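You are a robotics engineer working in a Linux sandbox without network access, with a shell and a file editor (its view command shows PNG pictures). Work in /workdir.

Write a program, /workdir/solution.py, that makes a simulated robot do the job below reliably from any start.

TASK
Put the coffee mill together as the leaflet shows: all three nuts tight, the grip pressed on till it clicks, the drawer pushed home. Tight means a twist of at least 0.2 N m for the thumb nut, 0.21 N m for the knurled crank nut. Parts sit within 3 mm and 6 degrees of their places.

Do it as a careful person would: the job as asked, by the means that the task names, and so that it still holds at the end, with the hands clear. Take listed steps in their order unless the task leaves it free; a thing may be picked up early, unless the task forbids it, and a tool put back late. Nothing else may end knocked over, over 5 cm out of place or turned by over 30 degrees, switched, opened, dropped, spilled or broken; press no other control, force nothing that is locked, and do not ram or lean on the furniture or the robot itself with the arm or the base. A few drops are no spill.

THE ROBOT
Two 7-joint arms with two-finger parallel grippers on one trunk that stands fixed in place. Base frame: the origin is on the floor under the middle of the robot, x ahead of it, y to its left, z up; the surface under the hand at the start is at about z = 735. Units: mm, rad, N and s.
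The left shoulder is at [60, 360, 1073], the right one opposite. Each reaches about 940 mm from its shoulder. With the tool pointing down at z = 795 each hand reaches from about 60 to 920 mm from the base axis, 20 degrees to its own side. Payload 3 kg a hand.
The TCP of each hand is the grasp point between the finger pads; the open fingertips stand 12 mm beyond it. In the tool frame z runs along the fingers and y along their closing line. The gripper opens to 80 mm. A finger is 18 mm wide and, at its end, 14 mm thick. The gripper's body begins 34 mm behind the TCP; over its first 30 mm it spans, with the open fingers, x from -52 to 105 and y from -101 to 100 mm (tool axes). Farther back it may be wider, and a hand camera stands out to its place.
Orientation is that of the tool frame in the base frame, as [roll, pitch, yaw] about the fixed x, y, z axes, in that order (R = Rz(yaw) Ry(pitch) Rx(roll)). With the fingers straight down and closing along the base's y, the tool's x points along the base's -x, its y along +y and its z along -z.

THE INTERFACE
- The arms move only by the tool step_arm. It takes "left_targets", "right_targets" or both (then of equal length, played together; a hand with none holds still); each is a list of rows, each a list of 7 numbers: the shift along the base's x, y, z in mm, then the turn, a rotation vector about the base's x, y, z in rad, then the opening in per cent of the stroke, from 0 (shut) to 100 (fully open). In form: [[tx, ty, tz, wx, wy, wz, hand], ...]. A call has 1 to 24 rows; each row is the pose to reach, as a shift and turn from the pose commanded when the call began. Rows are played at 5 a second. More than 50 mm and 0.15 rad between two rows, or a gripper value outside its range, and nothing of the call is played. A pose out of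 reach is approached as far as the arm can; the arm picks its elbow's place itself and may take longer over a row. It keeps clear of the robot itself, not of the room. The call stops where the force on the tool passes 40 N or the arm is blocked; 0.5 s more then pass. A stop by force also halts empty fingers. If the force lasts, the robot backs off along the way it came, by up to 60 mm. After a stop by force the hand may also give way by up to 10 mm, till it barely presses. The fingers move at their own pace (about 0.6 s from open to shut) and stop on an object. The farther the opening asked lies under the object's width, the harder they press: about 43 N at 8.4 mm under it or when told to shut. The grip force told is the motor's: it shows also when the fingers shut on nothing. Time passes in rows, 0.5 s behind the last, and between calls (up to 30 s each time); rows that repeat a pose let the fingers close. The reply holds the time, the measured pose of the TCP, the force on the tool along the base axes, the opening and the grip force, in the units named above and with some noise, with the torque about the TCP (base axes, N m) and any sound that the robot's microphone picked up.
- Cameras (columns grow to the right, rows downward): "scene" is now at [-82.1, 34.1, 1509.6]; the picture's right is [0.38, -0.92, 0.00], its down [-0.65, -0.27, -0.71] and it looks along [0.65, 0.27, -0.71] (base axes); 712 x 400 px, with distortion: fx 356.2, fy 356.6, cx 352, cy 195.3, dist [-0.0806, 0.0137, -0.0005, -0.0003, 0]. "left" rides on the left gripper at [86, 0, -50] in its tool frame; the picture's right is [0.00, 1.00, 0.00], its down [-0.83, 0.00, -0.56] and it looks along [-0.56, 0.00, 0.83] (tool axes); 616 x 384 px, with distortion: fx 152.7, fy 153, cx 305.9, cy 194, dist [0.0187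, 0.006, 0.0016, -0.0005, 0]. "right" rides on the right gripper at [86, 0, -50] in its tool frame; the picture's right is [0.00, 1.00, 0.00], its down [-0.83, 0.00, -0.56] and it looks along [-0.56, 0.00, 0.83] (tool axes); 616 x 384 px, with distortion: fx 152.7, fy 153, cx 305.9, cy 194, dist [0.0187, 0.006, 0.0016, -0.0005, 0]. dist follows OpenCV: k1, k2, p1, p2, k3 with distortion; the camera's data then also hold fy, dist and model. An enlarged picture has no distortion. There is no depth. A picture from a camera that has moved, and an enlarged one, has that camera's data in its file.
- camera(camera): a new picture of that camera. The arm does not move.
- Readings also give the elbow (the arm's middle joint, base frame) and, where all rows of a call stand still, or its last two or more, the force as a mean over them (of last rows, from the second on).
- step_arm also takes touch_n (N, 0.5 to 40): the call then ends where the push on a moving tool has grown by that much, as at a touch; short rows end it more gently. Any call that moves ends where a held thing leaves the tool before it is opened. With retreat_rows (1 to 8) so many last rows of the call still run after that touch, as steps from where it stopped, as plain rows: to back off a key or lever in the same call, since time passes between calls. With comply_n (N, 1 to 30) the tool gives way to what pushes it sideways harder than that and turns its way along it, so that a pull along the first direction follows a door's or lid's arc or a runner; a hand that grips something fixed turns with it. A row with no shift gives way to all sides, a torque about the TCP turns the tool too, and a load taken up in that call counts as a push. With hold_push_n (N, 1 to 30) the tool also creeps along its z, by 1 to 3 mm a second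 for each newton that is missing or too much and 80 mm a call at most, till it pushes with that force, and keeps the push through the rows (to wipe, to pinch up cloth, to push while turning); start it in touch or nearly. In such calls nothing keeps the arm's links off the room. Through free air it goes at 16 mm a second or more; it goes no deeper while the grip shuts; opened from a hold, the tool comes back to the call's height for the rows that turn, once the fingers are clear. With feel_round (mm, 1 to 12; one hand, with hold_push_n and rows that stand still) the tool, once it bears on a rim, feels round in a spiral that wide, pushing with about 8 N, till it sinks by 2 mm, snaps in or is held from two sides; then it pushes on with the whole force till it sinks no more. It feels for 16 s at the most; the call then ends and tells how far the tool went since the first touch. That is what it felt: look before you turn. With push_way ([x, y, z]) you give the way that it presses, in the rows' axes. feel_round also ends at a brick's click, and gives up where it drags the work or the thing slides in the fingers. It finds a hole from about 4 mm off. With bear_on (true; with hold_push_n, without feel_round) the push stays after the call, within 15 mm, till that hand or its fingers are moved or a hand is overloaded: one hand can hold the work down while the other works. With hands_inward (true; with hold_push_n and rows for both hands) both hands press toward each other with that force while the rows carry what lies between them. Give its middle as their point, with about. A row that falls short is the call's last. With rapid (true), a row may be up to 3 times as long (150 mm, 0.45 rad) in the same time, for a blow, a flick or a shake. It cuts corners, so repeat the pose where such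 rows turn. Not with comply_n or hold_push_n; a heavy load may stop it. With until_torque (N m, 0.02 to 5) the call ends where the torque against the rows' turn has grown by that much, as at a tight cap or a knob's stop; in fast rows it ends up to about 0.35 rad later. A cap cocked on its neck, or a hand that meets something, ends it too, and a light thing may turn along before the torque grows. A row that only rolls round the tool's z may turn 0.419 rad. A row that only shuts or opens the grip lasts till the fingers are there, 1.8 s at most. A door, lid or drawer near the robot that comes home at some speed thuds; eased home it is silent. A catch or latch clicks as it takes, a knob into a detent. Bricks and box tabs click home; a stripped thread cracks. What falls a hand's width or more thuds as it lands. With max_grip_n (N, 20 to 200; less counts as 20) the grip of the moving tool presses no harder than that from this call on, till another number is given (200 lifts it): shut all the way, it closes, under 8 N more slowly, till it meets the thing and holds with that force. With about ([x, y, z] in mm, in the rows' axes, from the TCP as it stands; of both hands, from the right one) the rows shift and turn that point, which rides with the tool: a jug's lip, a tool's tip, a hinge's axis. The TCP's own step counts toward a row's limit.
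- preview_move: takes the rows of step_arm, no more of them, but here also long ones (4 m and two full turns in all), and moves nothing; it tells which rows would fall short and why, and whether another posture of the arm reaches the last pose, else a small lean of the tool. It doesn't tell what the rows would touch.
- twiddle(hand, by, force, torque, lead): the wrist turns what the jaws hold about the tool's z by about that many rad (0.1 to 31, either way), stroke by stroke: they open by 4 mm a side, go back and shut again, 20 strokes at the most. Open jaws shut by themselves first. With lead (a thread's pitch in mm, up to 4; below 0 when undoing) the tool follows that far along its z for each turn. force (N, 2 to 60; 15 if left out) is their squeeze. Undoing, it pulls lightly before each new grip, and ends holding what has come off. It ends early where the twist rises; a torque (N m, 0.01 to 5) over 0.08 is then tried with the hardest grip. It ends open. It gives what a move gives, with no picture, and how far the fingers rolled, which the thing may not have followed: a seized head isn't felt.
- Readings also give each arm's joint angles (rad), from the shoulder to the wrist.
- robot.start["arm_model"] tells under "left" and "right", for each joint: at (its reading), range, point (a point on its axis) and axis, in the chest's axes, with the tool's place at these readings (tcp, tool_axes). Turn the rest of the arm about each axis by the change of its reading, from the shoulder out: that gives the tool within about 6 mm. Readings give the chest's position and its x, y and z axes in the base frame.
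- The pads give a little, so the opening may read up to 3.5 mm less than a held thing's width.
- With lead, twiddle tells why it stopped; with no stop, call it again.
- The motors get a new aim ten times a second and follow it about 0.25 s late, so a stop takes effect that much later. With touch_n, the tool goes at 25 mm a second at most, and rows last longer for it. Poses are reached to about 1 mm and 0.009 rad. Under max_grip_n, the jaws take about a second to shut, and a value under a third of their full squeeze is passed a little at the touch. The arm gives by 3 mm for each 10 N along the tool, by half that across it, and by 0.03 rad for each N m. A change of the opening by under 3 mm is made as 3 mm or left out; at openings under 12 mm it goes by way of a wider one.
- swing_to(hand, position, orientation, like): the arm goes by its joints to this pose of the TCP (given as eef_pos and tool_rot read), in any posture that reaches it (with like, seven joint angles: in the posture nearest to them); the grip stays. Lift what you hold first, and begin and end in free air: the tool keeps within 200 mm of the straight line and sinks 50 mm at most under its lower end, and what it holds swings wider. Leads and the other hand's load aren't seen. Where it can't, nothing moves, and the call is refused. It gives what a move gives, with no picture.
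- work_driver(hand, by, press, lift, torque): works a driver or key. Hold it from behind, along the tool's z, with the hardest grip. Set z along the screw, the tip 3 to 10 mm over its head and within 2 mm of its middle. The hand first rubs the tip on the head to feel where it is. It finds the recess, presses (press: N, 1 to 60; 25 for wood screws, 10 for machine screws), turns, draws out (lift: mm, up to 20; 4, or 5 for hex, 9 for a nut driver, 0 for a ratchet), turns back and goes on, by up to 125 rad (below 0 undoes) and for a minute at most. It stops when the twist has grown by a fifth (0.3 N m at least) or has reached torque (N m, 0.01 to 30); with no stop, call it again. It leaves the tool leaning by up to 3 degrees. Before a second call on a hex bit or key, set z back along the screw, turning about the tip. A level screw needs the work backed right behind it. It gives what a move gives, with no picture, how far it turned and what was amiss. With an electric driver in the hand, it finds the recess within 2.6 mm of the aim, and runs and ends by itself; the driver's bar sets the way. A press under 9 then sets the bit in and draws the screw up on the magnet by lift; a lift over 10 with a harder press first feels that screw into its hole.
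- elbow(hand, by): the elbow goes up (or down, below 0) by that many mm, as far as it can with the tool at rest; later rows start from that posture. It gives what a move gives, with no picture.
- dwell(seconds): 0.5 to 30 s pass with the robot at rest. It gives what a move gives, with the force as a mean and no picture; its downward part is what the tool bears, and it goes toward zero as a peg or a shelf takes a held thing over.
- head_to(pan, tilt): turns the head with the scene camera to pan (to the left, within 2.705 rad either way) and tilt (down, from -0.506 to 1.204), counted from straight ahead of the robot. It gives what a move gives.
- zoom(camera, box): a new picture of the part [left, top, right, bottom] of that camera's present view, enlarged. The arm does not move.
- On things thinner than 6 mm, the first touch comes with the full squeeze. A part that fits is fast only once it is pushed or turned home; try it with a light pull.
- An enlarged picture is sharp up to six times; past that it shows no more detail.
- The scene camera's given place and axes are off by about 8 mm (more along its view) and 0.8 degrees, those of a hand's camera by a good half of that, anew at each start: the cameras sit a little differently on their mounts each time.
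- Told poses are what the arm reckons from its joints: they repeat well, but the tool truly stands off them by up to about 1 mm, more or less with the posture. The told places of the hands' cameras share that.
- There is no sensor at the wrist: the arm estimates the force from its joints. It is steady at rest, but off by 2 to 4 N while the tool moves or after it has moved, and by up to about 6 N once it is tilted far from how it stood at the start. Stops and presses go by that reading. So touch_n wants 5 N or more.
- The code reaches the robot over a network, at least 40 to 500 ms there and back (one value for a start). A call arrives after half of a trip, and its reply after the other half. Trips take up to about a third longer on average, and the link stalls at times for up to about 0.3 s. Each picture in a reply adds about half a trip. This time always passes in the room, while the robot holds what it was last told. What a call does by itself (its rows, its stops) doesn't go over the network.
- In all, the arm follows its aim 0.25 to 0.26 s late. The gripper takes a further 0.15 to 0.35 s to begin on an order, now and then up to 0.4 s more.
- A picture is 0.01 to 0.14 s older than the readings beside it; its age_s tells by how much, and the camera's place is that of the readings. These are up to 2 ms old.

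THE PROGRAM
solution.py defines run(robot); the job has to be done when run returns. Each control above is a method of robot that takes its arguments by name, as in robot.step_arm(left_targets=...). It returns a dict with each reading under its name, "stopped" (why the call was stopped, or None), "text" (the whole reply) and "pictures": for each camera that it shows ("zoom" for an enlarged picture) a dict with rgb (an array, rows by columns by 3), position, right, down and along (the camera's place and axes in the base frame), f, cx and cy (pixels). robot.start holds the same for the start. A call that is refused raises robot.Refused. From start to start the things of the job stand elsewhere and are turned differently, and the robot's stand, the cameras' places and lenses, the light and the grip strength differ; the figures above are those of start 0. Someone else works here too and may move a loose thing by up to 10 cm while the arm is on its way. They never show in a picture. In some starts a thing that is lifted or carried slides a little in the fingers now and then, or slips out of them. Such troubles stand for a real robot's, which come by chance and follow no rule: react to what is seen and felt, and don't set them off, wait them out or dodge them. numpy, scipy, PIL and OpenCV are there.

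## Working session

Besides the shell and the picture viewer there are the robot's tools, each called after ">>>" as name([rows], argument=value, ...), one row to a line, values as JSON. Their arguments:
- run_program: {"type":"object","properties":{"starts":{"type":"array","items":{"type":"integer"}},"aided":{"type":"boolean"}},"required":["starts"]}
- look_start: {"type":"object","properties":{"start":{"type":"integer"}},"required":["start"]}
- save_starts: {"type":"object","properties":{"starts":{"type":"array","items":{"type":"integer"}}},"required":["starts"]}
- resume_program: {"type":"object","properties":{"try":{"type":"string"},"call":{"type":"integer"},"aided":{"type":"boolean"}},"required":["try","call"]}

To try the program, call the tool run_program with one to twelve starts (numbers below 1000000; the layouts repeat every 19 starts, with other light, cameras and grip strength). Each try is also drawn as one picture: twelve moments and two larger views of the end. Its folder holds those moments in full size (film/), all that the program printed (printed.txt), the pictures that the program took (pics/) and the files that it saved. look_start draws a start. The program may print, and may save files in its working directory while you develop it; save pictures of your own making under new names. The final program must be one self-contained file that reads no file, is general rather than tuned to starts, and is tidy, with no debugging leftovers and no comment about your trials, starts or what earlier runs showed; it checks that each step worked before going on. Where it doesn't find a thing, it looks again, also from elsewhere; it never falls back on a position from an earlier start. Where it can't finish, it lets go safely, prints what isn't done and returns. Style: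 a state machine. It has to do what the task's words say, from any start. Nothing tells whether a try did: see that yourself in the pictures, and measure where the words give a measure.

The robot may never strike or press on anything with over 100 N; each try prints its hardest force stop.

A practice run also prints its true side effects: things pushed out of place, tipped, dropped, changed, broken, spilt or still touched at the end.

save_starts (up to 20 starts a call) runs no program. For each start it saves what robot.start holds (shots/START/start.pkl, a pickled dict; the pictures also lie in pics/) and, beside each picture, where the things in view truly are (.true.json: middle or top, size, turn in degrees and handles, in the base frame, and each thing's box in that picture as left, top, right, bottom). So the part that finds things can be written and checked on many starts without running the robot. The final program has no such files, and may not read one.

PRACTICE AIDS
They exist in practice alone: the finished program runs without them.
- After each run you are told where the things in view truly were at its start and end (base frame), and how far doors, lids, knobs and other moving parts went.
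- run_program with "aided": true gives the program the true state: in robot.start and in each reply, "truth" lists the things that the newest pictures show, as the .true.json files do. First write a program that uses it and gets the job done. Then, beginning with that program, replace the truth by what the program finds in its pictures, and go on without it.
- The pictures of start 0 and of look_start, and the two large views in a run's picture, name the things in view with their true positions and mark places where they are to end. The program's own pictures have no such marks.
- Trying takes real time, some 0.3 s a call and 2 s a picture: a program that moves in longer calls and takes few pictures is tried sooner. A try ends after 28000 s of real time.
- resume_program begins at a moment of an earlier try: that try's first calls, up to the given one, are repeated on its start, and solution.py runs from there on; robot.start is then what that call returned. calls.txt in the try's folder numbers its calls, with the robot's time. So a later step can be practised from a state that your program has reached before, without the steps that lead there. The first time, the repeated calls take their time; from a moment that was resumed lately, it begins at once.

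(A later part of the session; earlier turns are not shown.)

```bash
cd /workdir && cat src/c_see.py src/c_zfind.py
```

```text
# ---------------------------------------------------------------- seeing

class View:
    """A picture with its camera's pose; `blinds` are (solid, pose) pairs that may hide things."""

    def __init__(self, picture, camera=None, blinds=()):
        self.f = np.array([picture["f"], picture.get("fy", picture["f"])])
        self.centre = np.array([picture["cx"], picture["cy"]])
        self.dist = np.array(picture.get("dist", np.zeros(5)), float)
        self.rgb = picture["rgb"]
        self.size = np.array(self.rgb.shape[1::-1])
        self.T = camera_pose(picture) if camera is None else camera
        self.blinds = list(blinds)
        self.image = cv2.GaussianBlur(self.rgb.astype(np.float32), (0, 0), 0.7)
        self.fields, self.mask, self.masked = {}, np.ones(self.rgb.shape[:2], np.uint8), 0

    @property
    def matrix(self):
        return np.array([(self.f[0], 0, self.centre[0]), (0, self.f[1], self.centre[1]), (0, 0, 1)]) @ inv(self.T)[:3]

    def project(self, P):
        q = apply(self.matrix, P)
        return q[..., :2] / np.maximum(q[..., 2:], 1e-3)

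    def scale(self, point):
        """Pixels for each mm at a point."""
        return self.f[0] / max(apply(inv(self.T), point)[2], 1.0)

    def inside(self, pixels, margin=3):
        return ((pixels > margin) & (pixels < self.size - 1 - margin)).all(-1)

    def across(self, edges):
        """Pixels of edge points and the unit normals there."""
        pixels = self.project(edges[:, :3])
        along = unit(self.project(edges[:, :3] + 0.1 * edges[:, 3:]) - pixels)
        return pixels, np.c_[along[:, 1], -along[:, 0]]

    def outline(self, shape, T, gap):
        eye = self.T[:3, 3]
        E = shape.outline(apply(inv(T), eye), gap)
        P = apply(T, E[:, :3])
        keep = self.inside(self.project(P))
        for solid, place in self.blinds:
            keep[keep] = ~solid.hides(apply(inv(place), P[keep]), apply(inv(place), eye))
        return E[keep]

    def unhidden(self):
        """Ones for the pixels that no blind covers."""
        for solid, place in self.blinds[self.masked:]:
            pixels = self.project(apply(place, solid.skin))
            dots = np.ones_like(self.mask)
            dots[tuple(pixels[self.inside(pixels, 0)].astype(int).T[::-1])] = 0
            size = min(int(solid.mesh * self.scale(apply(place, solid.ends.mean(0)))) + 2, 40)
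            self.mask &= cv2.erode(dots, np.ones((size, size)))
        self.masked = len(self.blinds)
        return self.mask

    def seek(self, pixels, normals, reach):
        """How far along its normal the best image edge lies from each pixel, and its contrast."""
        d = np.arange(-reach - 1, reach + 1.01, 0.5)
        along = np.c_[-normals[:, 1], normals[:, 0]]
        line = (pixels[:, None] + normals[:, None] * d[:, None])
        strip = np.mean([sample(self.image, line + k * along[:, None], cv2.INTER_CUBIC) for k in (-2, 0, 2)], 0)
        slope = np.linalg.norm(strip[:, 2:] - strip[:, :-2], axis=2)
        a, b, c = slope[:, :-2], slope[:, 1:-1], slope[:, 2:]
        peak = (b > a) & (b >= c) & (b > 3)
        offset = d[2:-2] + 0.25 * (a - c) / np.minimum(a - 2 * b + c, -1e-6) * peak
        best = (peak * b / (b + 15) * np.exp(-0.5 * (offset / (0.6 * reach)) ** 2)).argmax(1)
        each = np.arange(len(best))
        return offset[each, best], (b * peak)[each, best]

    def field(self, blur):
        blur = 2.0 ** (round(2 * np.log2(max(blur, 0.7))) / 2)
        if blur not in self.fields:
            self.fields[blur] = edge_field(self.rgb, blur)
        return self.fields[blur]


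def edge_field(image, blur):
    """Edge strength (0 to 1) times the cosine and sine of twice the edge normal's angle."""
    soft = cv2.GaussianBlur(image.astype(np.float32), (0, 0), max(0.7, blur / 2))
    gx, gy = (cv2.Sobel(soft, cv2.CV_32F, *d, scale=max(1, blur / 1.4) / 8) for d in ((1, 0), (0, 1)))
    xx, yy, xy = (gx * gx).sum(2), (gy * gy).sum(2), (gx * gy).sum(2)
    return cv2.GaussianBlur(np.dstack([xx - yy, 2 * xy]) / (xx + yy + 40)[..., None], (0, 0), blur / 2)


def doubled(normals):
    return np.c_[normals[:, 0] ** 2 - normals[:, 1] ** 2, 2 * normals[:, 0] * normals[:, 1]].astype(np.float32)


def camera_pose(picture):
    u, _, v = np.linalg.svd(np.array([picture["right"], picture["down"], picture["along"]]).T)
    return pose(picture["position"], u @ v)


def sample(image, pixels, how=cv2.INTER_LINEAR):
    pixels = pixels.astype(np.float32)
    return cv2.remap(image, pixels[..., 0], pixels[..., 1], how, borderMode=cv2.BORDER_CONSTANT)


def agreement(view, edges, shifts, blur):
    """For each shift of the edges, the sum of their agreement with the picture's edges."""
    seen = sample(view.field(blur), view.project(edges[None, :, :3] + shifts[:, None]))
    return np.einsum("spk,pk->s", seen, doubled(view.across(edges)[1]))


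def snap(outline, T, views, spread, reaches, pivot=None):
    """Moves pose T till the edges from outline(view, T) lie on the pictures' edges.

    `spread` is how far each of the six degrees of freedom may be off, about the frame `pivot`.
    Returns the pose and the share of the edge points that met an edge.
    """
    pivot = T if pivot is None else pivot
    start, back, x = T, inv(pivot), np.zeros(6)
    tiny = np.diag([1e-2] * 3 + [1e-4] * 3)
    prior = np.diag(np.asarray(spread, float) ** -2)

    def placed(change):
        return pivot @ nudge(change) @ back @ start

    for k, reach in enumerate(reaches):
        if k in (0, 2):
            outlines = [outline(view, placed(x)) for view in views]
        rows, gaps, weights = [], [], []
        for view, E in zip(views, outlines):
            if len(E):
                pixels, normals = view.across(carry(placed(x), E))
                offset, contrast = view.seek(pixels, normals, reach)
                rows.append(np.array([((view.project(apply(placed(x + d), E[:, :3])) - pixels) * normals).sum(1) / d.sum()
                                      for d in tiny]).T)
                gaps.append(offset)
                weights.append(contrast / (contrast + 8))
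        if not rows:
            return start, 0.0
        J, gap, weight = np.vstack(rows), np.concatenate(gaps), np.concatenate(weights)
        change = np.zeros(6)
        for soft in np.geomspace(reach, max(0.7, reach / 4), 8):
            w = weight / (1 + ((gap - J @ change) / soft) ** 2) ** 2 / 4
            change = np.linalg.solve(J.T @ (J * w[:, None]) + prior, J.T @ (w * gap) - prior @ x)
        x = x + change
    met = (abs(gap - J @ change) < 1.2) & (weight > 0.35)
    return placed(x), float(met.mean())


def refine(shape, T, views, spread, pivot=None, reaches=(8, 5, 4, 3, 2.5)):
    def outline(view, place):
        return view.outline(shape, place, max(0.5, 4.5 / view.scale(place[:3, 3])))
    return snap(outline, T, views, spread, reaches, pivot)


def search(shape, T, views, axes, span, grain, turns=(np.eye(4),)):
    """For each pose turn @ T its best shift by up to `span` along two axes; the best come first."""
    steps = np.arange(-span, span + grain / 2, grain)
    shifts = np.stack(np.meshgrid(steps, steps), -1).reshape(-1, 2) @ np.asarray(axes, float)
    found = []
    for turn in turns:
        place, total, count = turn @ T, np.zeros(len(shifts)), 0
        for view in views:
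            E = carry(place, view.outline(shape, place, 2.5 * grain))
            if len(E):
                total += agreement(view, E, shifts, grain * view.scale(place[:3, 3]))
                count += len(E)
        found.append((total.max() / (count + 5), pose(shifts[total.argmax()]) @ place))
    return [place for _, place in sorted(found, key=lambda pair: -pair[0])]


def best_fit(shape, starts, views, spread, pivot=None):
    return max((refine(shape, T, views, spread, pivot) for T in starts), key=lambda fit: fit[1])


def about(T, vector):
    """A turn by a rotation vector given in frame T, about its origin."""
    return T @ pose(turn=rot(vector)) @ inv(T)


# ---------------------------------------------------------------- finding things on the table

# The heights of each thing's level edges, and the angle after which it looks the same again.
LEVELS = dict(leaflet=(0, 88), case=(DECK,), drawer=(37.5,), hopper=(45,), bridge=(10,), stand=(BLOCK,),
              crank=(10,), ring=(27,), thumb=(BLOCK,), grip=(24.6,), knurled=(16,))
PERIODS = dict(leaflet=2 * PI, case=PI, drawer=2 * PI, bridge=PI, stand=PI / 2, crank=2 * PI, ring=PI, spindle=PI / 2)
# Bounds on how much lighter, redder and yellower than the table round it a small part looks (logarithms).
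TINTS = dict(thumb=((-1.4, -0.15, 0.02), (0.3, 0.24, 3)), knurled=((-5, -1, -1), (-0.4, 0.1, 0.18)),
             grip=((-1.3, 0.08, 0.18), (-0.1, 0.6, 0.8)), ring=((-5, -1, -1), (-0.2, 0.2, 0.25)))
# The likeness in two views from which on a part counts as recognised.
SURE = dict(ring=0.38, spindle=0.33, hopper=0.5, bridge=0.52, thumb=0.42, crank=0.4, knurled=0.4, grip=0.42, drawer=0.45)
# The tilt at which a round part lies on its side.
LYING = dict(ring=PI / 2, spindle=1.65, hopper=1.15, thumb=PI / 2, knurled=PI / 2, grip=1.33)
# The faces, by the ways they point, on which any other part may come to lie.
FACES = dict(bridge=((0, 1, 0),), crank=((0, 1, 0), (0, -1, 0), (0, 0, 1)), drawer=((1, 0, 0), (-1, 0, 0), (0, 1, 0), (0, 0, 1)))
ON_TABLE = (5, 5, 0.5, 0.003, 0.003, 0.1)
TIPPED = (5, 5, 0.7, 0.04, 0.04, 0.1)
LEANING = (5, 5, 1.5, 0.15, 0.15, 0.15)
XY = np.eye(3)[:2]


def kind_of(name):
    return name.rstrip("12")


def heading_of(T):
    return np.arctan2(T[1, 0], T[0, 0])


def tipped(T):
    return tilt_of(T) > 0.6


def grounded(shape, T, level=0.0):
    return raised(T, level - apply(T, shape.skin)[:, 2].min())


def middle_of(shape, T):
    return apply(T, shape.ends.mean(0))


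def spins(kind, T):
    """The turns to try for a part whose round body does not show its heading."""
    return [about(T, (0, 0, a)) for a in np.arange(0, PERIODS[kind] if kind in ("ring", "spindle") else 0.01, 0.1)]


def settle(shape, T, views, reaches=(8, 5, 4, 3, 2.5)):
    """Refines the pose of a thing that rests on something level."""
    return refine(shape, T, views, TIPPED if tipped(T) else ON_TABLE, pose(middle_of(shape, T)), reaches)


class Chart:
    """Pictures laid together on level planes over a rectangle of the table; `stations` groups them by viewpoint."""

    CELL = 2.0

    def __init__(self, stations, low, high):
        self.stations, self.views, self.fields = stations, sum(stations, []), {}
        self.cells = np.dstack(np.meshgrid(*[np.arange(a, b, self.CELL) for a, b in zip(low, high)], [TABLE]))
        self.allowed = np.ones(self.cells.shape[:2], bool)

    def table_top(self):
        """The corners of the table's top, as far as it is seen: it lies between the sharpest steps in lightness."""
        light = np.max([sample(view.image, view.project(self.cells)).sum(2) for view in self.views], 0)
        dim, ends = 0.4 * np.median(light), []
        light[light == 0] = dim
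        for strip, places in ((light.T, self.cells[0, :, 0]), (light[:, :light.shape[1] // 2], self.cells[:, 0, 1])):
            profile = np.pad(np.percentile(strip, 70, 1), 3, constant_values=dim)
            steps, half = profile[6:] - profile[:-6], len(places) // 2
            ends.append((places[steps[:half].argmax()] + 10, places[half + steps[half:].argmin()] - 10))
        return np.array(list(product(*ends)))[[0, 1, 3, 2]]

    def explain(self, shape, T):
        """Takes a known thing out of the pictures, and its place out of the search."""
        self.fields = {}
        self.allowed &= inside_by(cv2.convexHull(apply(T, shape.skin)[:, :2].astype(np.float32))[:, 0], self.cells) < -5
        for view in self.views:
            view.blinds.append((shape, T))

    def field(self, level):
        if level not in self.fields:
            size = 2 * np.array(self.cells.shape[1::-1])
            total, count = np.zeros((*size[::-1], 2), np.float32), np.full((*size[::-1], 1), 1e-3, np.float32)
            corner = self.cells[0, 0] + (-self.CELL / 4, -self.CELL / 4, level)
            plane = np.array([(self.CELL / 2, 0, 0, 0), (0, self.CELL / 2, 0, 0), (*corner, 1)]).T
            for view in self.views:
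                image = cv2.warpPerspective(np.dstack([view.rgb, view.unhidden()]), view.matrix @ plane, size,
                                            flags=cv2.INTER_LINEAR | cv2.WARP_INVERSE_MAP)
                seen = cv2.erode(image[..., 3], np.ones((9, 9)))
                x, y, w, h = cv2.boundingRect(seen)
                part = np.s_[y:y + h, x:x + w]
                if w:
                    total[part] += edge_field(image[part][..., :3], 1.4) * seen[part][..., None]
                    count[part] += seen[part][..., None]
            self.fields[level] = cv2.resize(cv2.GaussianBlur(total / count, (0, 0), 1.2), size // 2, interpolation=cv2.INTER_AREA)
        return self.fields[level]

    def match(self, edges, level):
        """For each cell, how well the edges at one level of a part that stands there agree with the pictures."""
        edges = edges[abs(edges[:, 2] - level) < 2.3]
        spots = np.round(edges[:, :2] / self.CELL).astype(int)
        half = abs(spots).max(0)
        stencil = np.zeros((*(2 * half[::-1] + 1), 2), np.float32)
        np.add.at(stencil, tuple((spots + half).T[::-1]), -doubled(edges[:, 3:5]) / len(edges))
        return sum(cv2.filter2D(self.field(level)[..., k], -1, stencil[..., k], borderType=cv2.BORDER_CONSTANT) for k in (0, 1))

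    def peaks(self, score, apart, count):
        score, found = np.where(self.allowed, score, 0), []
        while len(found) < count and score.max() > 0:
            found.append(np.unravel_index(score.argmax(), score.shape))
            score[np.linalg.norm(self.cells - self.cells[found[-1]], axis=2) < apart] = 0
        return found

    def clutter(self, count):
        """The places with the most edges that no known thing explains."""
        density = cv2.GaussianBlur(np.linalg.norm(self.field(8), axis=2) * self.allowed, (0, 0), 5)
        return [self.cells[at] for at in self.peaks(density - 0.07, 35, count)]

    def guesses(self, kind, count):
        """The likeliest poses of an upright thing."""
        shape = SHAPES[kind]
        edges = shape.outline(np.array([0, 0, 1e4]), 1.0)
        edges = edges[abs(edges[:, 5]) < 0.1]
        yaws = np.arange(0, 1e-3 if kind == "ring" else PERIODS.get(kind, 1e-3), 3.6 / abs(shape.ends[:, :2]).max())
        best, turn = np.zeros((2, *self.allowed.shape))
        for yaw in yaws[np.sin(yaws) < -0.6] if kind == "leaflet" else yaws:
            score = np.prod([self.match(carry(flat(yaw=yaw), edges), level).clip(0) for level in LEVELS[kind]], 0)
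            turn, best = np.where(score > best, yaw, turn), np.maximum(best, score)
        return [flat(*self.cells[at], turn[at]) for at in self.peaks(best, min(6 + 0.6 * shape.ends[1, 0], 30), count)]

    def fit(self, kind, T):
        """The likeness and the pose of an upright thing near a guess, from the station that shows it best."""
        shape, fits = SHAPES[kind], [(0.0, T)]
        turns = spins(kind, T)
        if kind == "leaflet":
            T = search(shape, T, self.views, T[:3, :2].T * [[1], [0.1]], 110, 3)[0]
        for station in self.stations:
            views = [view for view in station if view.inside(view.project(apply(T, shape.skin))).mean() > 0.1]
            if views:
                found = settle(shape, search(shape, T, views, XY, 8, 1, turns)[0], views, (4, 3, 2.5))[0]
                fits.append((likeness(shape, found, views) * tinted(kind, found, views), found))
        return max(fits, key=lambda fit: fit[0])

    def find(self, names, count, spots=()):
        """The names and poses of upright things, also tried at these spots; the best fits take their places first."""
        names, found = list(names), []
        fits = [(*self.fit(kind, T), kind) for kind in dict.fromkeys(map(kind_of, names))
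                for T in self.guesses(kind, count) + [flat(*spot) for spot in spots]]
        for score, T, kind in sorted(fits, key=lambda fit: -fit[0]):
            name = next((name for name in names if kind_of(name) == kind), None)
            free = self.allowed.flat[np.linalg.norm(self.cells - middle_of(SHAPES[kind], T), axis=2).argmin()]
            if name and free and score > (0.33 if kind == "leaflet" else 0.5):
                note(f"find {kind} {score:.2f} True", T)
                names.remove(name)
                found.append((name, T))
                self.explain(SHAPES[kind], T)
        return found


def likeness(shape, T, views):
    """The mean agreement of a thing's outline with the pictures' edges; a mere glimpse counts for less."""
    total, count = 0, len(shape.outline(apply(inv(T), views[0].T[:3, 3]), 2.0))
    seen = 0
    for view in views:
        E = view.outline(shape, T, 2.0)
        if len(E):
            total, seen = total + agreement(view, carry(T, E), np.zeros((1, 3)), 1)[0], seen + len(E)
    return total / max(seen, 0.7 * count)


def laid_on(shape, down):
    """The turn in which a thing comes to rest if it is set down with this direction of it pointing down."""
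    planes = ConvexHull(shape.skin - shape.skin.mean(0)).equations
    for _ in range(20):
        down = planes[(planes[:, :3] @ down / -planes[:, 3]).argmax(), :3]
    return rot(unit(np.cross(down, (1e-6, 0, -1))) * np.arccos(np.clip(-down[2], -1, 1)))


def resting_poses(kind, leaning=False):
    """The ways in which a part may rest by itself, or lean on something, with its middle over the origin."""
    shape = SHAPES[kind]
    if leaning and kind in LYING:
        tilts = (0.25, 0.45, 0.7, 1.0, 1.3, 1.5, 1.8) if kind == "spindle" else (0.4, 0.8, 1.2, 1.9, 2.3, 2.7)
        turns = [rot((0, tilt, 0)) for tilt in tilts]
    elif leaning:
        turns = [rot(side * axis) for side in (-1, 1) for axis in np.diag((0.4, 0.22, 0))[:2]]
    elif kind in LYING:
        rolls = PI / 2 + np.linspace(-0.7, 0.7, 5) if kind == "ring" else [0]
        turns = [rot((0, LYING[kind], 0)) @ rot((0, 0, roll)) for roll in rolls] + [np.eye(3), rot((PI, 0, 0))] * (kind != "spindle")
    else:
        turns = [np.eye(3)] + [laid_on(shape, face) for face in FACES[kind]]
    poses = [grounded(shape, pose(turn=turn) @ pose(-shape.ends.mean(0))) for turn in turns]
    return poses + [flat(z=BLOCK)] * (kind == "spindle" and not leaning)


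def recognise(kind, spot, views, span, grain, leaning=False):
    """The likeness and the pose of a part near a spot, for each way it may rest or lean there; the best come first."""
    shape, fits = SHAPES[kind], []
    views = [view for view in views if view.inside(view.project(spot), -20)]
    for rest in resting_poses(kind, leaning) if views else ():
        period = 2 * PI if abs(rest[2, 2]) < 0.999 else PERIODS.get(kind, 1e-3)
        step = min(1.5 * grain / abs(apply(rest, shape.skin)[:, :2]).max(), 0.25)
        turns = [about(flat(*spot), (0, 0, yaw)) for yaw in np.arange(0, period, step)]
        for start in search(shape, flat(*spot) @ rest, views, XY, span, grain, turns)[:2]:
            T = refine(shape, start, views, LEANING, pose(middle_of(shape, start)))[0] if leaning else settle(shape, start, views)[0]
            fits.append((likeness(shape, T, views) * tinted(kind, T, views), T))
            note(f"recognise {kind} {fits[-1][0]:.2f} {likeness(shape, T, views):.2f} {tint(kind, T, views)} lean {np.degrees(tilt_of(T)):.0f}", T)
    return sorted(fits, key=lambda fit: -fit[0])


def confirm(kind, guesses, first, second):
    """The likeness and the pose of the guess from one view that a view from another side bears out best."""
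    shape, views, fits = SHAPES[kind], [first, second], []
    for T in guesses:
        ray = unit(first.T[:3, 3] - middle_of(shape, T))
        start = search(shape, pose(7 * ray) @ T, [second], (ray, 0 * ray), 12, 1)[0]
        free = refine(shape, start, views, (3, 3, 3, 0.15, 0.15, 0.15), pose(middle_of(shape, start)))[0]
        sunk = max(0, TABLE - 2 - apply(free, shape.skin)[:, 2].min())
        level = [flat(*middle_of(shape, free)[:2], TABLE, heading_of(free) - heading_of(rest)) @ rest
                 for rest in resting_poses(kind) if abs(rest[2, 2]) > 0.999 and abs(T[2, 2]) > 0.9]
        for found, doubt in [(free, 0.05 + sunk / 15)] + [(settle(shape, rest, views)[0], 0) for rest in level]:
            fits.append((min(likeness(shape, found, [view]) for view in views) - doubt, found))
            note(f"confirm {kind} {fits[-1][0]:.2f} {doubt} lean {np.degrees(tilt_of(found)):.0f}", found)
    return max(fits, key=lambda fit: (fit[0] - 0.25) * sum(len(view.outline(shape, fit[1], 1.0)) for view in views))


def facing(case, stations):
    """The case's pose, turned round if its label and the drawer's opening prove to lie on its other side."""
    lines = [((x, -WALL, 15), (x, -WALL, 47)) for x in (-29.6, 29.6)] + [((x, -WALL, FLOOR), (x, -30, FLOOR)) for x in (-29.6, 29.6)]
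    lines += [((-30, -57.8, z), (30, -57.8, z)) for z in (60, 73)] + [((x, -57.8, 60), (x, -57.8, 73)) for x in (-30, 30)]
    shape, marks, vote = SHAPES["case"], np.vstack([segment(*line, 1.5) for line in lines]), 0
    for views in stations:
        square = unit(apply(inv(case), views[0].T[:3, 3]) - (0, 0, 45))[1]
        T, share = settle(shape, search(shape, case @ flat(yaw=PI * (square > 0)), views, XY, 8, 1)[0], views)
        E = carry(T, marks[~shape.hides(marks[:, :3] - (0, 0.3, 0), apply(inv(T), views[0].T[:3, 3]))])
        for view in views if share > 0.5 and abs(square) > 0.35 else ():
            seen = E[view.inside(view.project(E[:, :3]))]
            if len(seen):
                vote -= square * (agreement(view, seen, np.zeros((1, 3)), 1)[0] - 0.22 * len(seen))
    if abs(vote) < 6:
        raise Trouble("the case's front cannot be told from its back")
    return case if vote > 0 else case @ flat(yaw=PI)


def colour(P, views):
    """The median colour of the pictures at these points, as logarithms of lightness, redness and yellowness."""
    pixels = np.vstack([np.ones((1, 3))] + [sample(view.image, view.project(P)[None])[0][view.inside(view.project(P))] for view in views])
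    red, green, blue = np.log(pixels + 5).T
    return np.median([(red + green + blue) / 3, red - green, green - blue], 1)


def tint(kind, T, views):
    shape = SHAPES[kind]
    middle = middle_of(shape, T)
    ring = [(*middle[:2] + 42 * rot((0, 0, a))[0, :2], apply(T, shape.skin)[:, 2].min()) for a in np.arange(0, 2 * PI, 0.1)]
    return colour(middle + 0.8 * (apply(T, shape.skin) - middle), views) - colour(np.array(ring), views)


def tinted(kind, T, views):
    """Whether what lies at a pose has the colour of that part."""
    if kind not in TINTS:
        return True
    low, high = TINTS[kind]
    found = tint(kind, T, views)
    return bool((found > low).all() and (found < high).all())


def inside_by(corners, P):
    """How far points lie inside a convex polygon."""
    along = unit(np.roll(corners, -1, 0) - corners)
    inward = np.c_[-along[:, 1], along[:, 0]]
    inward *= np.sign(((corners.mean(0) - corners) * inward).sum(1))[:, None]
    return (P[..., :2] @ inward.T - (corners * inward).sum(1)).min(-1)
```

```bash
cd /workdir && cat src/d_arm.py src/e_plan.py src/f_parts.py
```

```text
# ---------------------------------------------------------------- the arms

UPPER_ARM, FOREARM, WRIST_BACK, WRIST_ASIDE = 326.6, 392.8, 207.0, 88.0
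TWIST_MIDDLE, TWIST_RANGE = -0.785, 2.86


def square_to(v, axis):
    return v - (v @ axis) * axis


class Arm:
    def __init__(self, job, side):
        self.job, self.side = job, side
        self.sign = 1 if side == "left" else -1
        start = job.robot.start
        self.lens = View(start["pictures"][side])
        self.shoulder = start["chest position"] + np.array(start["arm_model"][side]["point"][0]) @ start["chest axes"]
        self.mount = inv(self.T) @ self.lens.T
        self.rest = flat(270, self.sign * 650, 1150) @ DOWN
        self.opening = self.width
        self.load, self.calibrated = None, False
        self.missed = []    # poses that it set out for and did not reach

    def read(self, name):
        return self.job.reading[f"{self.side}_{name}"]

    @property
    def T(self):
        return pose(self.read("eef_pos"), Rotation.from_euler("xyz", self.read("tool_rot")).as_matrix())

    @property
    def width(self):
        return self.read("grip_width")

    @property
    def force(self):
        return np.array(self.read("wrist_force"))

    def holds(self):
        return abs(self.width - self.load.width) < 2.5

    def posture(self, T):
        """Elbow, wrist, spare reach, forearm roll and wrist twist (from mid-range) with the elbow up."""
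        z, knuckle = T[:3, 2], apply(T, (0, 0, -WRIST_BACK))
        level = unit((knuckle - self.shoulder) * (1, 1, 0))
        hinge = np.cross((0, 0, 1), level)
        out = ahead = unit(np.cross(z, hinge))
        for _ in range(5):
            wrist = knuckle - WRIST_ASIDE * out
            far = np.linalg.norm(wrist - self.shoulder)
            hinge = unit(np.cross((0, 0, 1), wrist - self.shoulder))
            rise = np.arccos(np.clip((UPPER_ARM ** 2 + far ** 2 - FOREARM ** 2) / (2 * UPPER_ARM * far), -1, 1))
            elbow = self.shoulder + rot(-rise * hinge) @ (wrist - self.shoulder) * UPPER_ARM / far
            found = unit(square_to(rot(0.212 * hinge) @ (wrist - elbow), z))
            out = unit(out + found * np.sign(found @ ahead))
        roll = np.arccos(np.clip(np.cross(out, z) @ hinge, -1, 1))
        twist = wrap(self.sign * np.arctan2(-out @ T[:3, 1], -out @ T[:3, 0]) - TWIST_MIDDLE)
        return elbow, wrist, UPPER_ARM + FOREARM - far, roll, twist

    def bearing(self, T):
        return np.arctan2(T[1, 3] - self.shoulder[1], T[0, 3] - self.shoulder[0])

    def between(self, A, B, pace=45.0, swing=0.14):
        """Poses from A to B that turn the way the wrist can go."""
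        yaws = [yaw_of(T @ DOWN) for T in (A, B)]
        leans = [rotvec((flat(yaw=-yaw) @ T @ DOWN)[:3, :3]) for yaw, T in zip(yaws, (A, B))]
        turn = wrap(yaws[1] - yaws[0])
        if abs(turn) > 0.2:
            wanted = self.sign * (self.posture(B)[4] - self.posture(A)[4]) + wrap(self.bearing(B) - self.bearing(A))
            turn += 2 * PI * round((wanted - turn) / (2 * PI))
        angle = abs(turn) + np.linalg.norm(leans[1] - leans[0])
        n = max(1, int(np.ceil(max(np.linalg.norm(B[:3, 3] - A[:3, 3]) / pace, angle / swing))))
        return [flat(*(A[:3, 3] + s * (B[:3, 3] - A[:3, 3])), yaws[0] + s * turn)
                @ pose(turn=rot(leans[0] + s * (leans[1] - leans[0]))) @ DOWN for s in np.arange(1, n + 1) / n]

    def rows(self, poses, origin):
        return [[float(v) for v in (*(T[:3, 3] - origin[:3, 3]), *rotvec(T[:3, :3] @ origin[:3, :3].T),
                                    np.clip(self.opening / 0.8, 0, 100))] for T in poses]

    def play(self, poses, **options):
        """Runs through the poses; returns why it stopped early, or None."""
        origin = self.T
        for k in range(0, len(poses), 20):
            part = poses[k:k + 20]
            stop = self.job.call("step_arm", **{f"{self.side}_targets": self.rows(part, origin)}, **options)["stopped"]
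            if stop:
                return stop
            origin = part[-1]
        return None

    def go(self, *goals, pace=45.0, swing=0.14, rest=0, **options):
        poses = [self.T]
        for goal in goals:
            poses += self.between(poses[-1], goal, pace, swing)
        return self.play(poses[1:] + poses[-1:] * rest, **options)

    def off(self, goal):
        """How far the tool is from a pose, with a degree counted as two mm."""
        error = inv(goal) @ self.T
        return max(np.linalg.norm(error[:3, 3]), 115 * np.linalg.norm(rotvec(error[:3, :3])))

    def move(self, *goals, within=3.0, **options):
        """A move through free air that has to arrive."""
        stop = self.go(*goals, **options)
        for _ in range(3):
            if stop or not within < self.off(goals[-1]) < 25:
                break
            stop = self.go(goals[-1], **options)
        if stop or self.off(goals[-1]) > within:
            if not self.load or self.holds():
                self.missed.append(goals[-1])
            raise Trouble(f"the {self.side} arm did not arrive ({stop or 'it fell short'})")

    def jaws(self, opening, **options):
        self.opening = opening
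        self.play([self.T], **options)

    def unwind(self):
        """Rolls the open hand about its own axis to the middle part of the wrist's range."""
        twist = self.read("joint angles")[6] - TWIST_MIDDLE
        excess = twist - np.clip(twist, -1.5, 1.5)
        self.play([flat(*self.T[:3, 3], -self.sign * excess * s) @ pose(turn=self.T[:3, :3]) for s in np.linspace(0.1, 1, 10)])

    def wound(self):
        """Whether the empty arm's shoulder has wound up towards the ends of its joints."""
        return abs(self.read("joint angles")[2]) > 1.2 and not self.load

    def unfold(self):
        """Swings the arm, in free air, into its usual posture for the present pose."""
        angles = self.read("joint angles")
        like = [-self.sign * float(self.bearing(self.T)), -0.6, 0.0, angles[3], 0.0, angles[5], TWIST_MIDDLE]
        with suppress(Trouble):
            self.job.call("swing_to", hand=self.side, position=self.read("eef_pos"), orientation=self.read("tool_rot"), like=like)
        note(f"unfolded {angles} {self.read('joint angles')}", self.T)

    def zoom(self, middle, size):
        """An enlarged picture round a pixel; `size` is its share of the whole view."""
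        half = self.lens.size / 2 * np.clip(size, 1 / 6, 0.99)
        middle = np.clip(middle, half + 0.01, self.lens.size - half - 0.01)
        shot = self.job.call("zoom", camera=self.side, box=[float(v) for v in (*(middle - half), *(middle + half))])
        return View(shot["pictures"]["zoom"], self.T @ self.mount, [(Solid(*hand_shape(self.width).pieces[:9]), self.T)])

    def picture(self, point, radius):
        """An enlarged picture of what lies within a radius of a point."""
        q = apply(inv(self.T @ self.mount), point)
        ray = q[:2] / q[2]
        k1, k2 = self.lens.dist[:2]
        middle = ray * (1 + k1 * (ray @ ray) + k2 * (ray @ ray) ** 2) * self.lens.f + self.lens.centre
        return self.zoom(middle, self.lens.f[1] * radius * np.hypot(1, ray[1]) / q[2] / (self.lens.size[1] / 2))

    def overlook(self):
        """Four enlarged pictures that together cover the table under the hand."""
        return [self.zoom(self.lens.centre + (right, down), 0.29) for down in (-87, 0) for right in (-82, 82)]

    def calibrate(self):
        """Finds where the camera truly sits, from the look of the open finger pads."""
        pads = pad_edges(self.width - 0.15)

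        def outline(view, T):
            return pads[view.inside(view.project(apply(T, pads[:, :3])))]

        for radius, span in ((30, 18), (19, 6)):
            views = [self.picture(apply(self.T, (0, side * (self.width / 2 + 5), 0)), radius) for side in (-1, 1)]
            for view in views:
                view.T = self.mount
            steps = np.linspace(-span, span, 25)
            shifts = np.stack(np.meshgrid(steps, steps, steps), -1).reshape(-1, 3)
            scores = sum(agreement(view, outline(view, np.eye(4))[::3], shifts, 6) for view in views)
            T, share = snap(outline, pose(shifts[scores.argmax()]), views, [3] * 3 + [0.008] * 3, (10, 7, 5, 3, 2.5, 2.5))
            if share > 0.6:
                self.mount = inv(T) @ self.mount
        return share > 0.6


# ---------------------------------------------------------------- room for the hand

def to_segment(P, a, b):
    along = np.clip((P - a) @ (b - a) / ((b - a) @ (b - a)), 0, 1)
    return np.linalg.norm(P - a - along[:, None] * (b - a), axis=1)


def over_table(T, opening):
    return T[2, 3] - TABLE + min((piece.ends * T[2, :3]).min(0).sum() for piece in hand_shape(opening).pieces)


def fingertips(T, way):
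    """The point of the shut fingertips that leads when they move that way."""
    corners = apply(T, corners_of(Box(8.5, 12, (0, 11.5))))
    return corners[corners @ way > (corners @ way).max() - 1].mean(0)


def gaps(arm, T, opening, cloud, load=None):
    """The least distance from each piece of the hand, the arm and its load to the points and the table."""
    elbow, wrist = arm.posture(T)[:2]
    pieces = hand_shape(opening).pieces
    local = apply(inv(T), cloud)
    near = local[(abs(local - (25, 0, -75)) < (115, 135, 120)).all(1)]
    found = [piece.distance(near).min(initial=50) for piece in pieces]
    found.append(over_table(T, opening))
    high = cloud[cloud[:, 2] > min(wrist[2], T[2, 3] + 100) - 90]
    for a, b in ((apply(T, (0, 0, -170)), apply(T, (0, 0, -230))), (apply(T, (0, 0, -WRIST_BACK)), wrist), (wrist, elbow)):
        found.append(to_segment(high, a, b).min(initial=200) - 62)
    if load is not None:
        found.append(Box(*SHAPES[load.kind].ends.T).distance(apply(inv(load.held), local)).min(initial=50))
    return np.array(found)


def strain(arm, T):
    """How awkward a pose is for the arm; infinite when it is out of reach."""
    _, _, spare, roll, twist = arm.posture(T)
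    if spare < 6 or abs(twist) > TWIST_RANGE - 0.15 - 0.25 * roll or roll > 1.25 or spare > 490:
        return np.inf
    missed = sum(2 + 6 * (abs(T - other)[:3, :3].max() < 0.3) for other in arm.missed if np.linalg.norm((T - other)[:2, 3]) < 60)
    return (max(0, 50 - spare) / 22) ** 2 + (twist / 2.6) ** 4 + (roll / 0.9) ** 2 + missed


def trouble_at(arm, T, opening, cloud, least, rises=(0, 45, 100)):
    """The cost of coming down to a pose: strain and tight places."""
    cost = max(strain(arm, raised(T, rise)) for rise in (0, rises[-1]))
    if np.isfinite(cost):
        room = np.min([gaps(arm, raised(T, rise), opening, cloud) for rise in rises], 0)
        if np.delete(room, -4).min() < least or room[-4] < 0.5:
            return np.inf
        cost += (np.maximum(0, 1 - room / 14) ** 2).sum() * 3
    return cost


def route(arm, goal, cloud):
    """The ends of a straight way from over the tool to over a pose, at the lowest height that is clear."""
    start = arm.T
    lowest = min(TABLE + 175, np.inf if np.linalg.norm((goal - start)[:2, 3]) > 100 else start[2, 3])
    for height in np.arange(max(goal[2, 3], lowest), TABLE + 440, 20):
        A, B = raised(start, max(0, height - start[2, 3])), raised(goal, height - goal[2, 3])
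        room = [gaps(arm, T, max(arm.opening, arm.width), cloud, arm.load).min()
                for T in [A] + arm.between(A, B, 20, 0.15)]
        if min(room) >= min(22, max(6, min(room[0], room[-1]) - 1)):
            return A, B
    raise Trouble("no clear way for the arm")


# ---------------------------------------------------------------- how each part is handled

def hold(x=0.0, y=0.0, z=0.0, yaw=0.0, pitch=0.0, roll=0.0):
    """A pose of the hand in a part's frame; the camera looks along `yaw`, and `pitch` lifts it."""
    return flat(x, y, z, yaw) @ pose(turn=rot((roll, 0, 0)) @ rot((0, pitch, 0))) @ DOWN


class Grasp(NamedTuple):
    T: np.ndarray
    width: float


class Handling(NamedTuple):
    grasps: list    # those with which the part can be fitted
    carries: list   # further ones, only to move it on the table
    turns: tuple    # the yaws at which it fits its seat
    rise: float     # this far over its seat it is clear of the mill
    drop: float     # this far over its seat it is guided, and may be let go
    deep: float     # the hand takes it down to this far over its seat


ROUND = np.arange(24) * PI / 12
ALONG, ACROSS = (0, PI), (-PI / 2, PI / 2)
PITCHES = (0, -0.45, 0.45, 0.8)


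def grasps(width, places, yaws, pitches=(0,)):
    return [Grasp(hold(*place, yaw, pitch), width) for place, yaw, pitch in product(places, yaws, pitches)]


HANDLING = dict(
    ring=Handling(grasps(42, [(0, 0, 21)], ROUND[abs(np.cos(ROUND)) > 0.7]),
                  grasps(42, [(0, 0, 27)], ROUND, PITCHES), ALONG, 19, 9, 6.5),
    spindle=Handling(grasps(11.5, [(0, 0, 90)], ROUND), [], ROUND[::6], 44, 3.5, -1),
    hopper=Handling([Grasp(flat(yaw=yaw) @ hold(0, side * 42.6, 44.5, 0, 0.5, -side * 0.35), 4.5)
                     for yaw in ROUND for side in (-1, 1)], [], ROUND, 105, 4, 1),
    bridge=Handling(grasps(21.4, [(0, 0, 15)], ALONG),
                    grasps(21.4, [(x, 0, 15) for x in (-37, 0, 37)], ALONG, PITCHES), ALONG, 60, 14, 7.5),
    thumb=Handling(grasps(26.3, [(0, 0, 16)], ROUND), grasps(26.3, [(0, 0, 16)], ROUND, PITCHES[1:]), ROUND, 15, 7.5, 4.5),
    crank=Handling(grasps(22, [(0, 0, 14.5)], [0]),
                   grasps(22, [(0, 0, 15)], ALONG, PITCHES) + grasps(13, [(x, 0, 15) for x in (30, 60)], ALONG, PITCHES)
                   + grasps(7, [(CRANK_ARM, 0, 26)], ROUND[::2], PITCHES), (0,), 29, 4.5, 0.5),
    knurled=Handling(grasps(29.2, [(0, 0, 16)], ROUND), grasps(29.2, [(0, 0, 16)], ROUND, PITCHES[1:]), ROUND, 18, 10.5, 7),
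    grip=Handling(grasps(31.4, [(0, 0, 26)], ROUND, PITCHES[:3]), grasps(31.4, [(0, 0, 24)], ROUND, PITCHES[3:]), ROUND, 23, 14, 10),
    drawer=Handling(grasps(56.6, [(0, 12, 30)], [PI / 2], (-0.2, -0.35)) + grasps(56.6, [(0, 12, 30)], [-PI / 2], (0.55, 0.65, 0.8)),
                    grasps(56.6, [(0, 12, 30), (0, 35, 30)], ACROSS, PITCHES)
                    + grasps(3, [(-26.8, 30, 33), (26.8, 30, 33)], ACROSS, PITCHES[:3])
                    + grasps(3.4, [(0, 89.7, 33)], ALONG, PITCHES[:3]), (0,), 0, 0, 0))

# Where along its axis a round part that has tipped over is gripped, and its width there.
WAISTS = dict(ring=((29,), 42), spindle=((38, 62, 84), 11.5), hopper=((4,), 58), thumb=((16,), 26.3),
              knurled=((16,), 29.2), grip=((24,), 31))

# The leaflet's steps in their order: each part's name, what it sits on, and where.
STEPS = dict(ring=("case", flat(z=66.5)),
             spindle=("case", flat(z=62)),
             hopper=("case", flat(z=DECK)),
             bridge=("case", flat(z=SHOULDER)),
             thumb1=("case", flat(-POST_X, 0, SHOULDER + 10)),
             thumb2=("case", flat(POST_X, 0, SHOULDER + 10)),
             crank=("spindle", flat(z=94.5)),
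             knurled=("spindle", flat(z=106.4)),
             grip=("crank", flat(CRANK_ARM, 0, 9)),
             drawer=("case", flat(0, -WALL, FLOOR)))
# How far the heading of a part is varied where it catches on its way down.
SWAY = dict(ring=0.006, bridge=0.008, crank=0.04)
DRAWER_CLEAR, DRAWER_HELD = 108.0, 58.0
KNOB = (0, -28.6, 20.6)
PLINTH = Box(*SHAPES["case"].ends.T)


class Thing:
    def __init__(self, name, T):
        self.name, self.kind, self.T = name, kind_of(name), T
        self.shape, self.handling = SHAPES[self.kind], HANDLING.get(self.kind)
        self.held = self.width = self.share = None
        self.on_mill = self.done = name == "case"
        self.sighted = False

    @property
    def middle(self):
        return middle_of(self.shape, self.T)

    @property
    def cloud(self):
        return apply(self.T, self.shape.skin)

    def set_on_table(self, tilted):
        """The thing's pose with its middle over the origin, at the table's height."""
        turn = pose(turn=self.T[:3, :3] if tilted else None)
        return grounded(self.shape, turn @ pose(-self.shape.ends.mean(0)), TABLE)

    def turning_grasps(self):
        """Grasps of a tipped part about whose level closing line the hand can turn it up."""
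        (heights, width), axis = WAISTS.get(self.kind, ((), 0)), self.T[:3, 2]
        if self.kind == "hopper" and axis[2] > -0.7:
            return []
        points = np.maximum(self.T[:3, 3] + np.outer(heights, axis), (-np.inf, -np.inf, TABLE + 17))
        yaws = ROUND[::2] if axis[2] < -0.7 else np.arctan2(axis[1], axis[0]) + np.array(ALONG)
        return [Grasp(inv(self.T) @ hold(*point, yaw, pitch), width) for point, yaw, pitch in product(points, yaws, PITCHES)]
```

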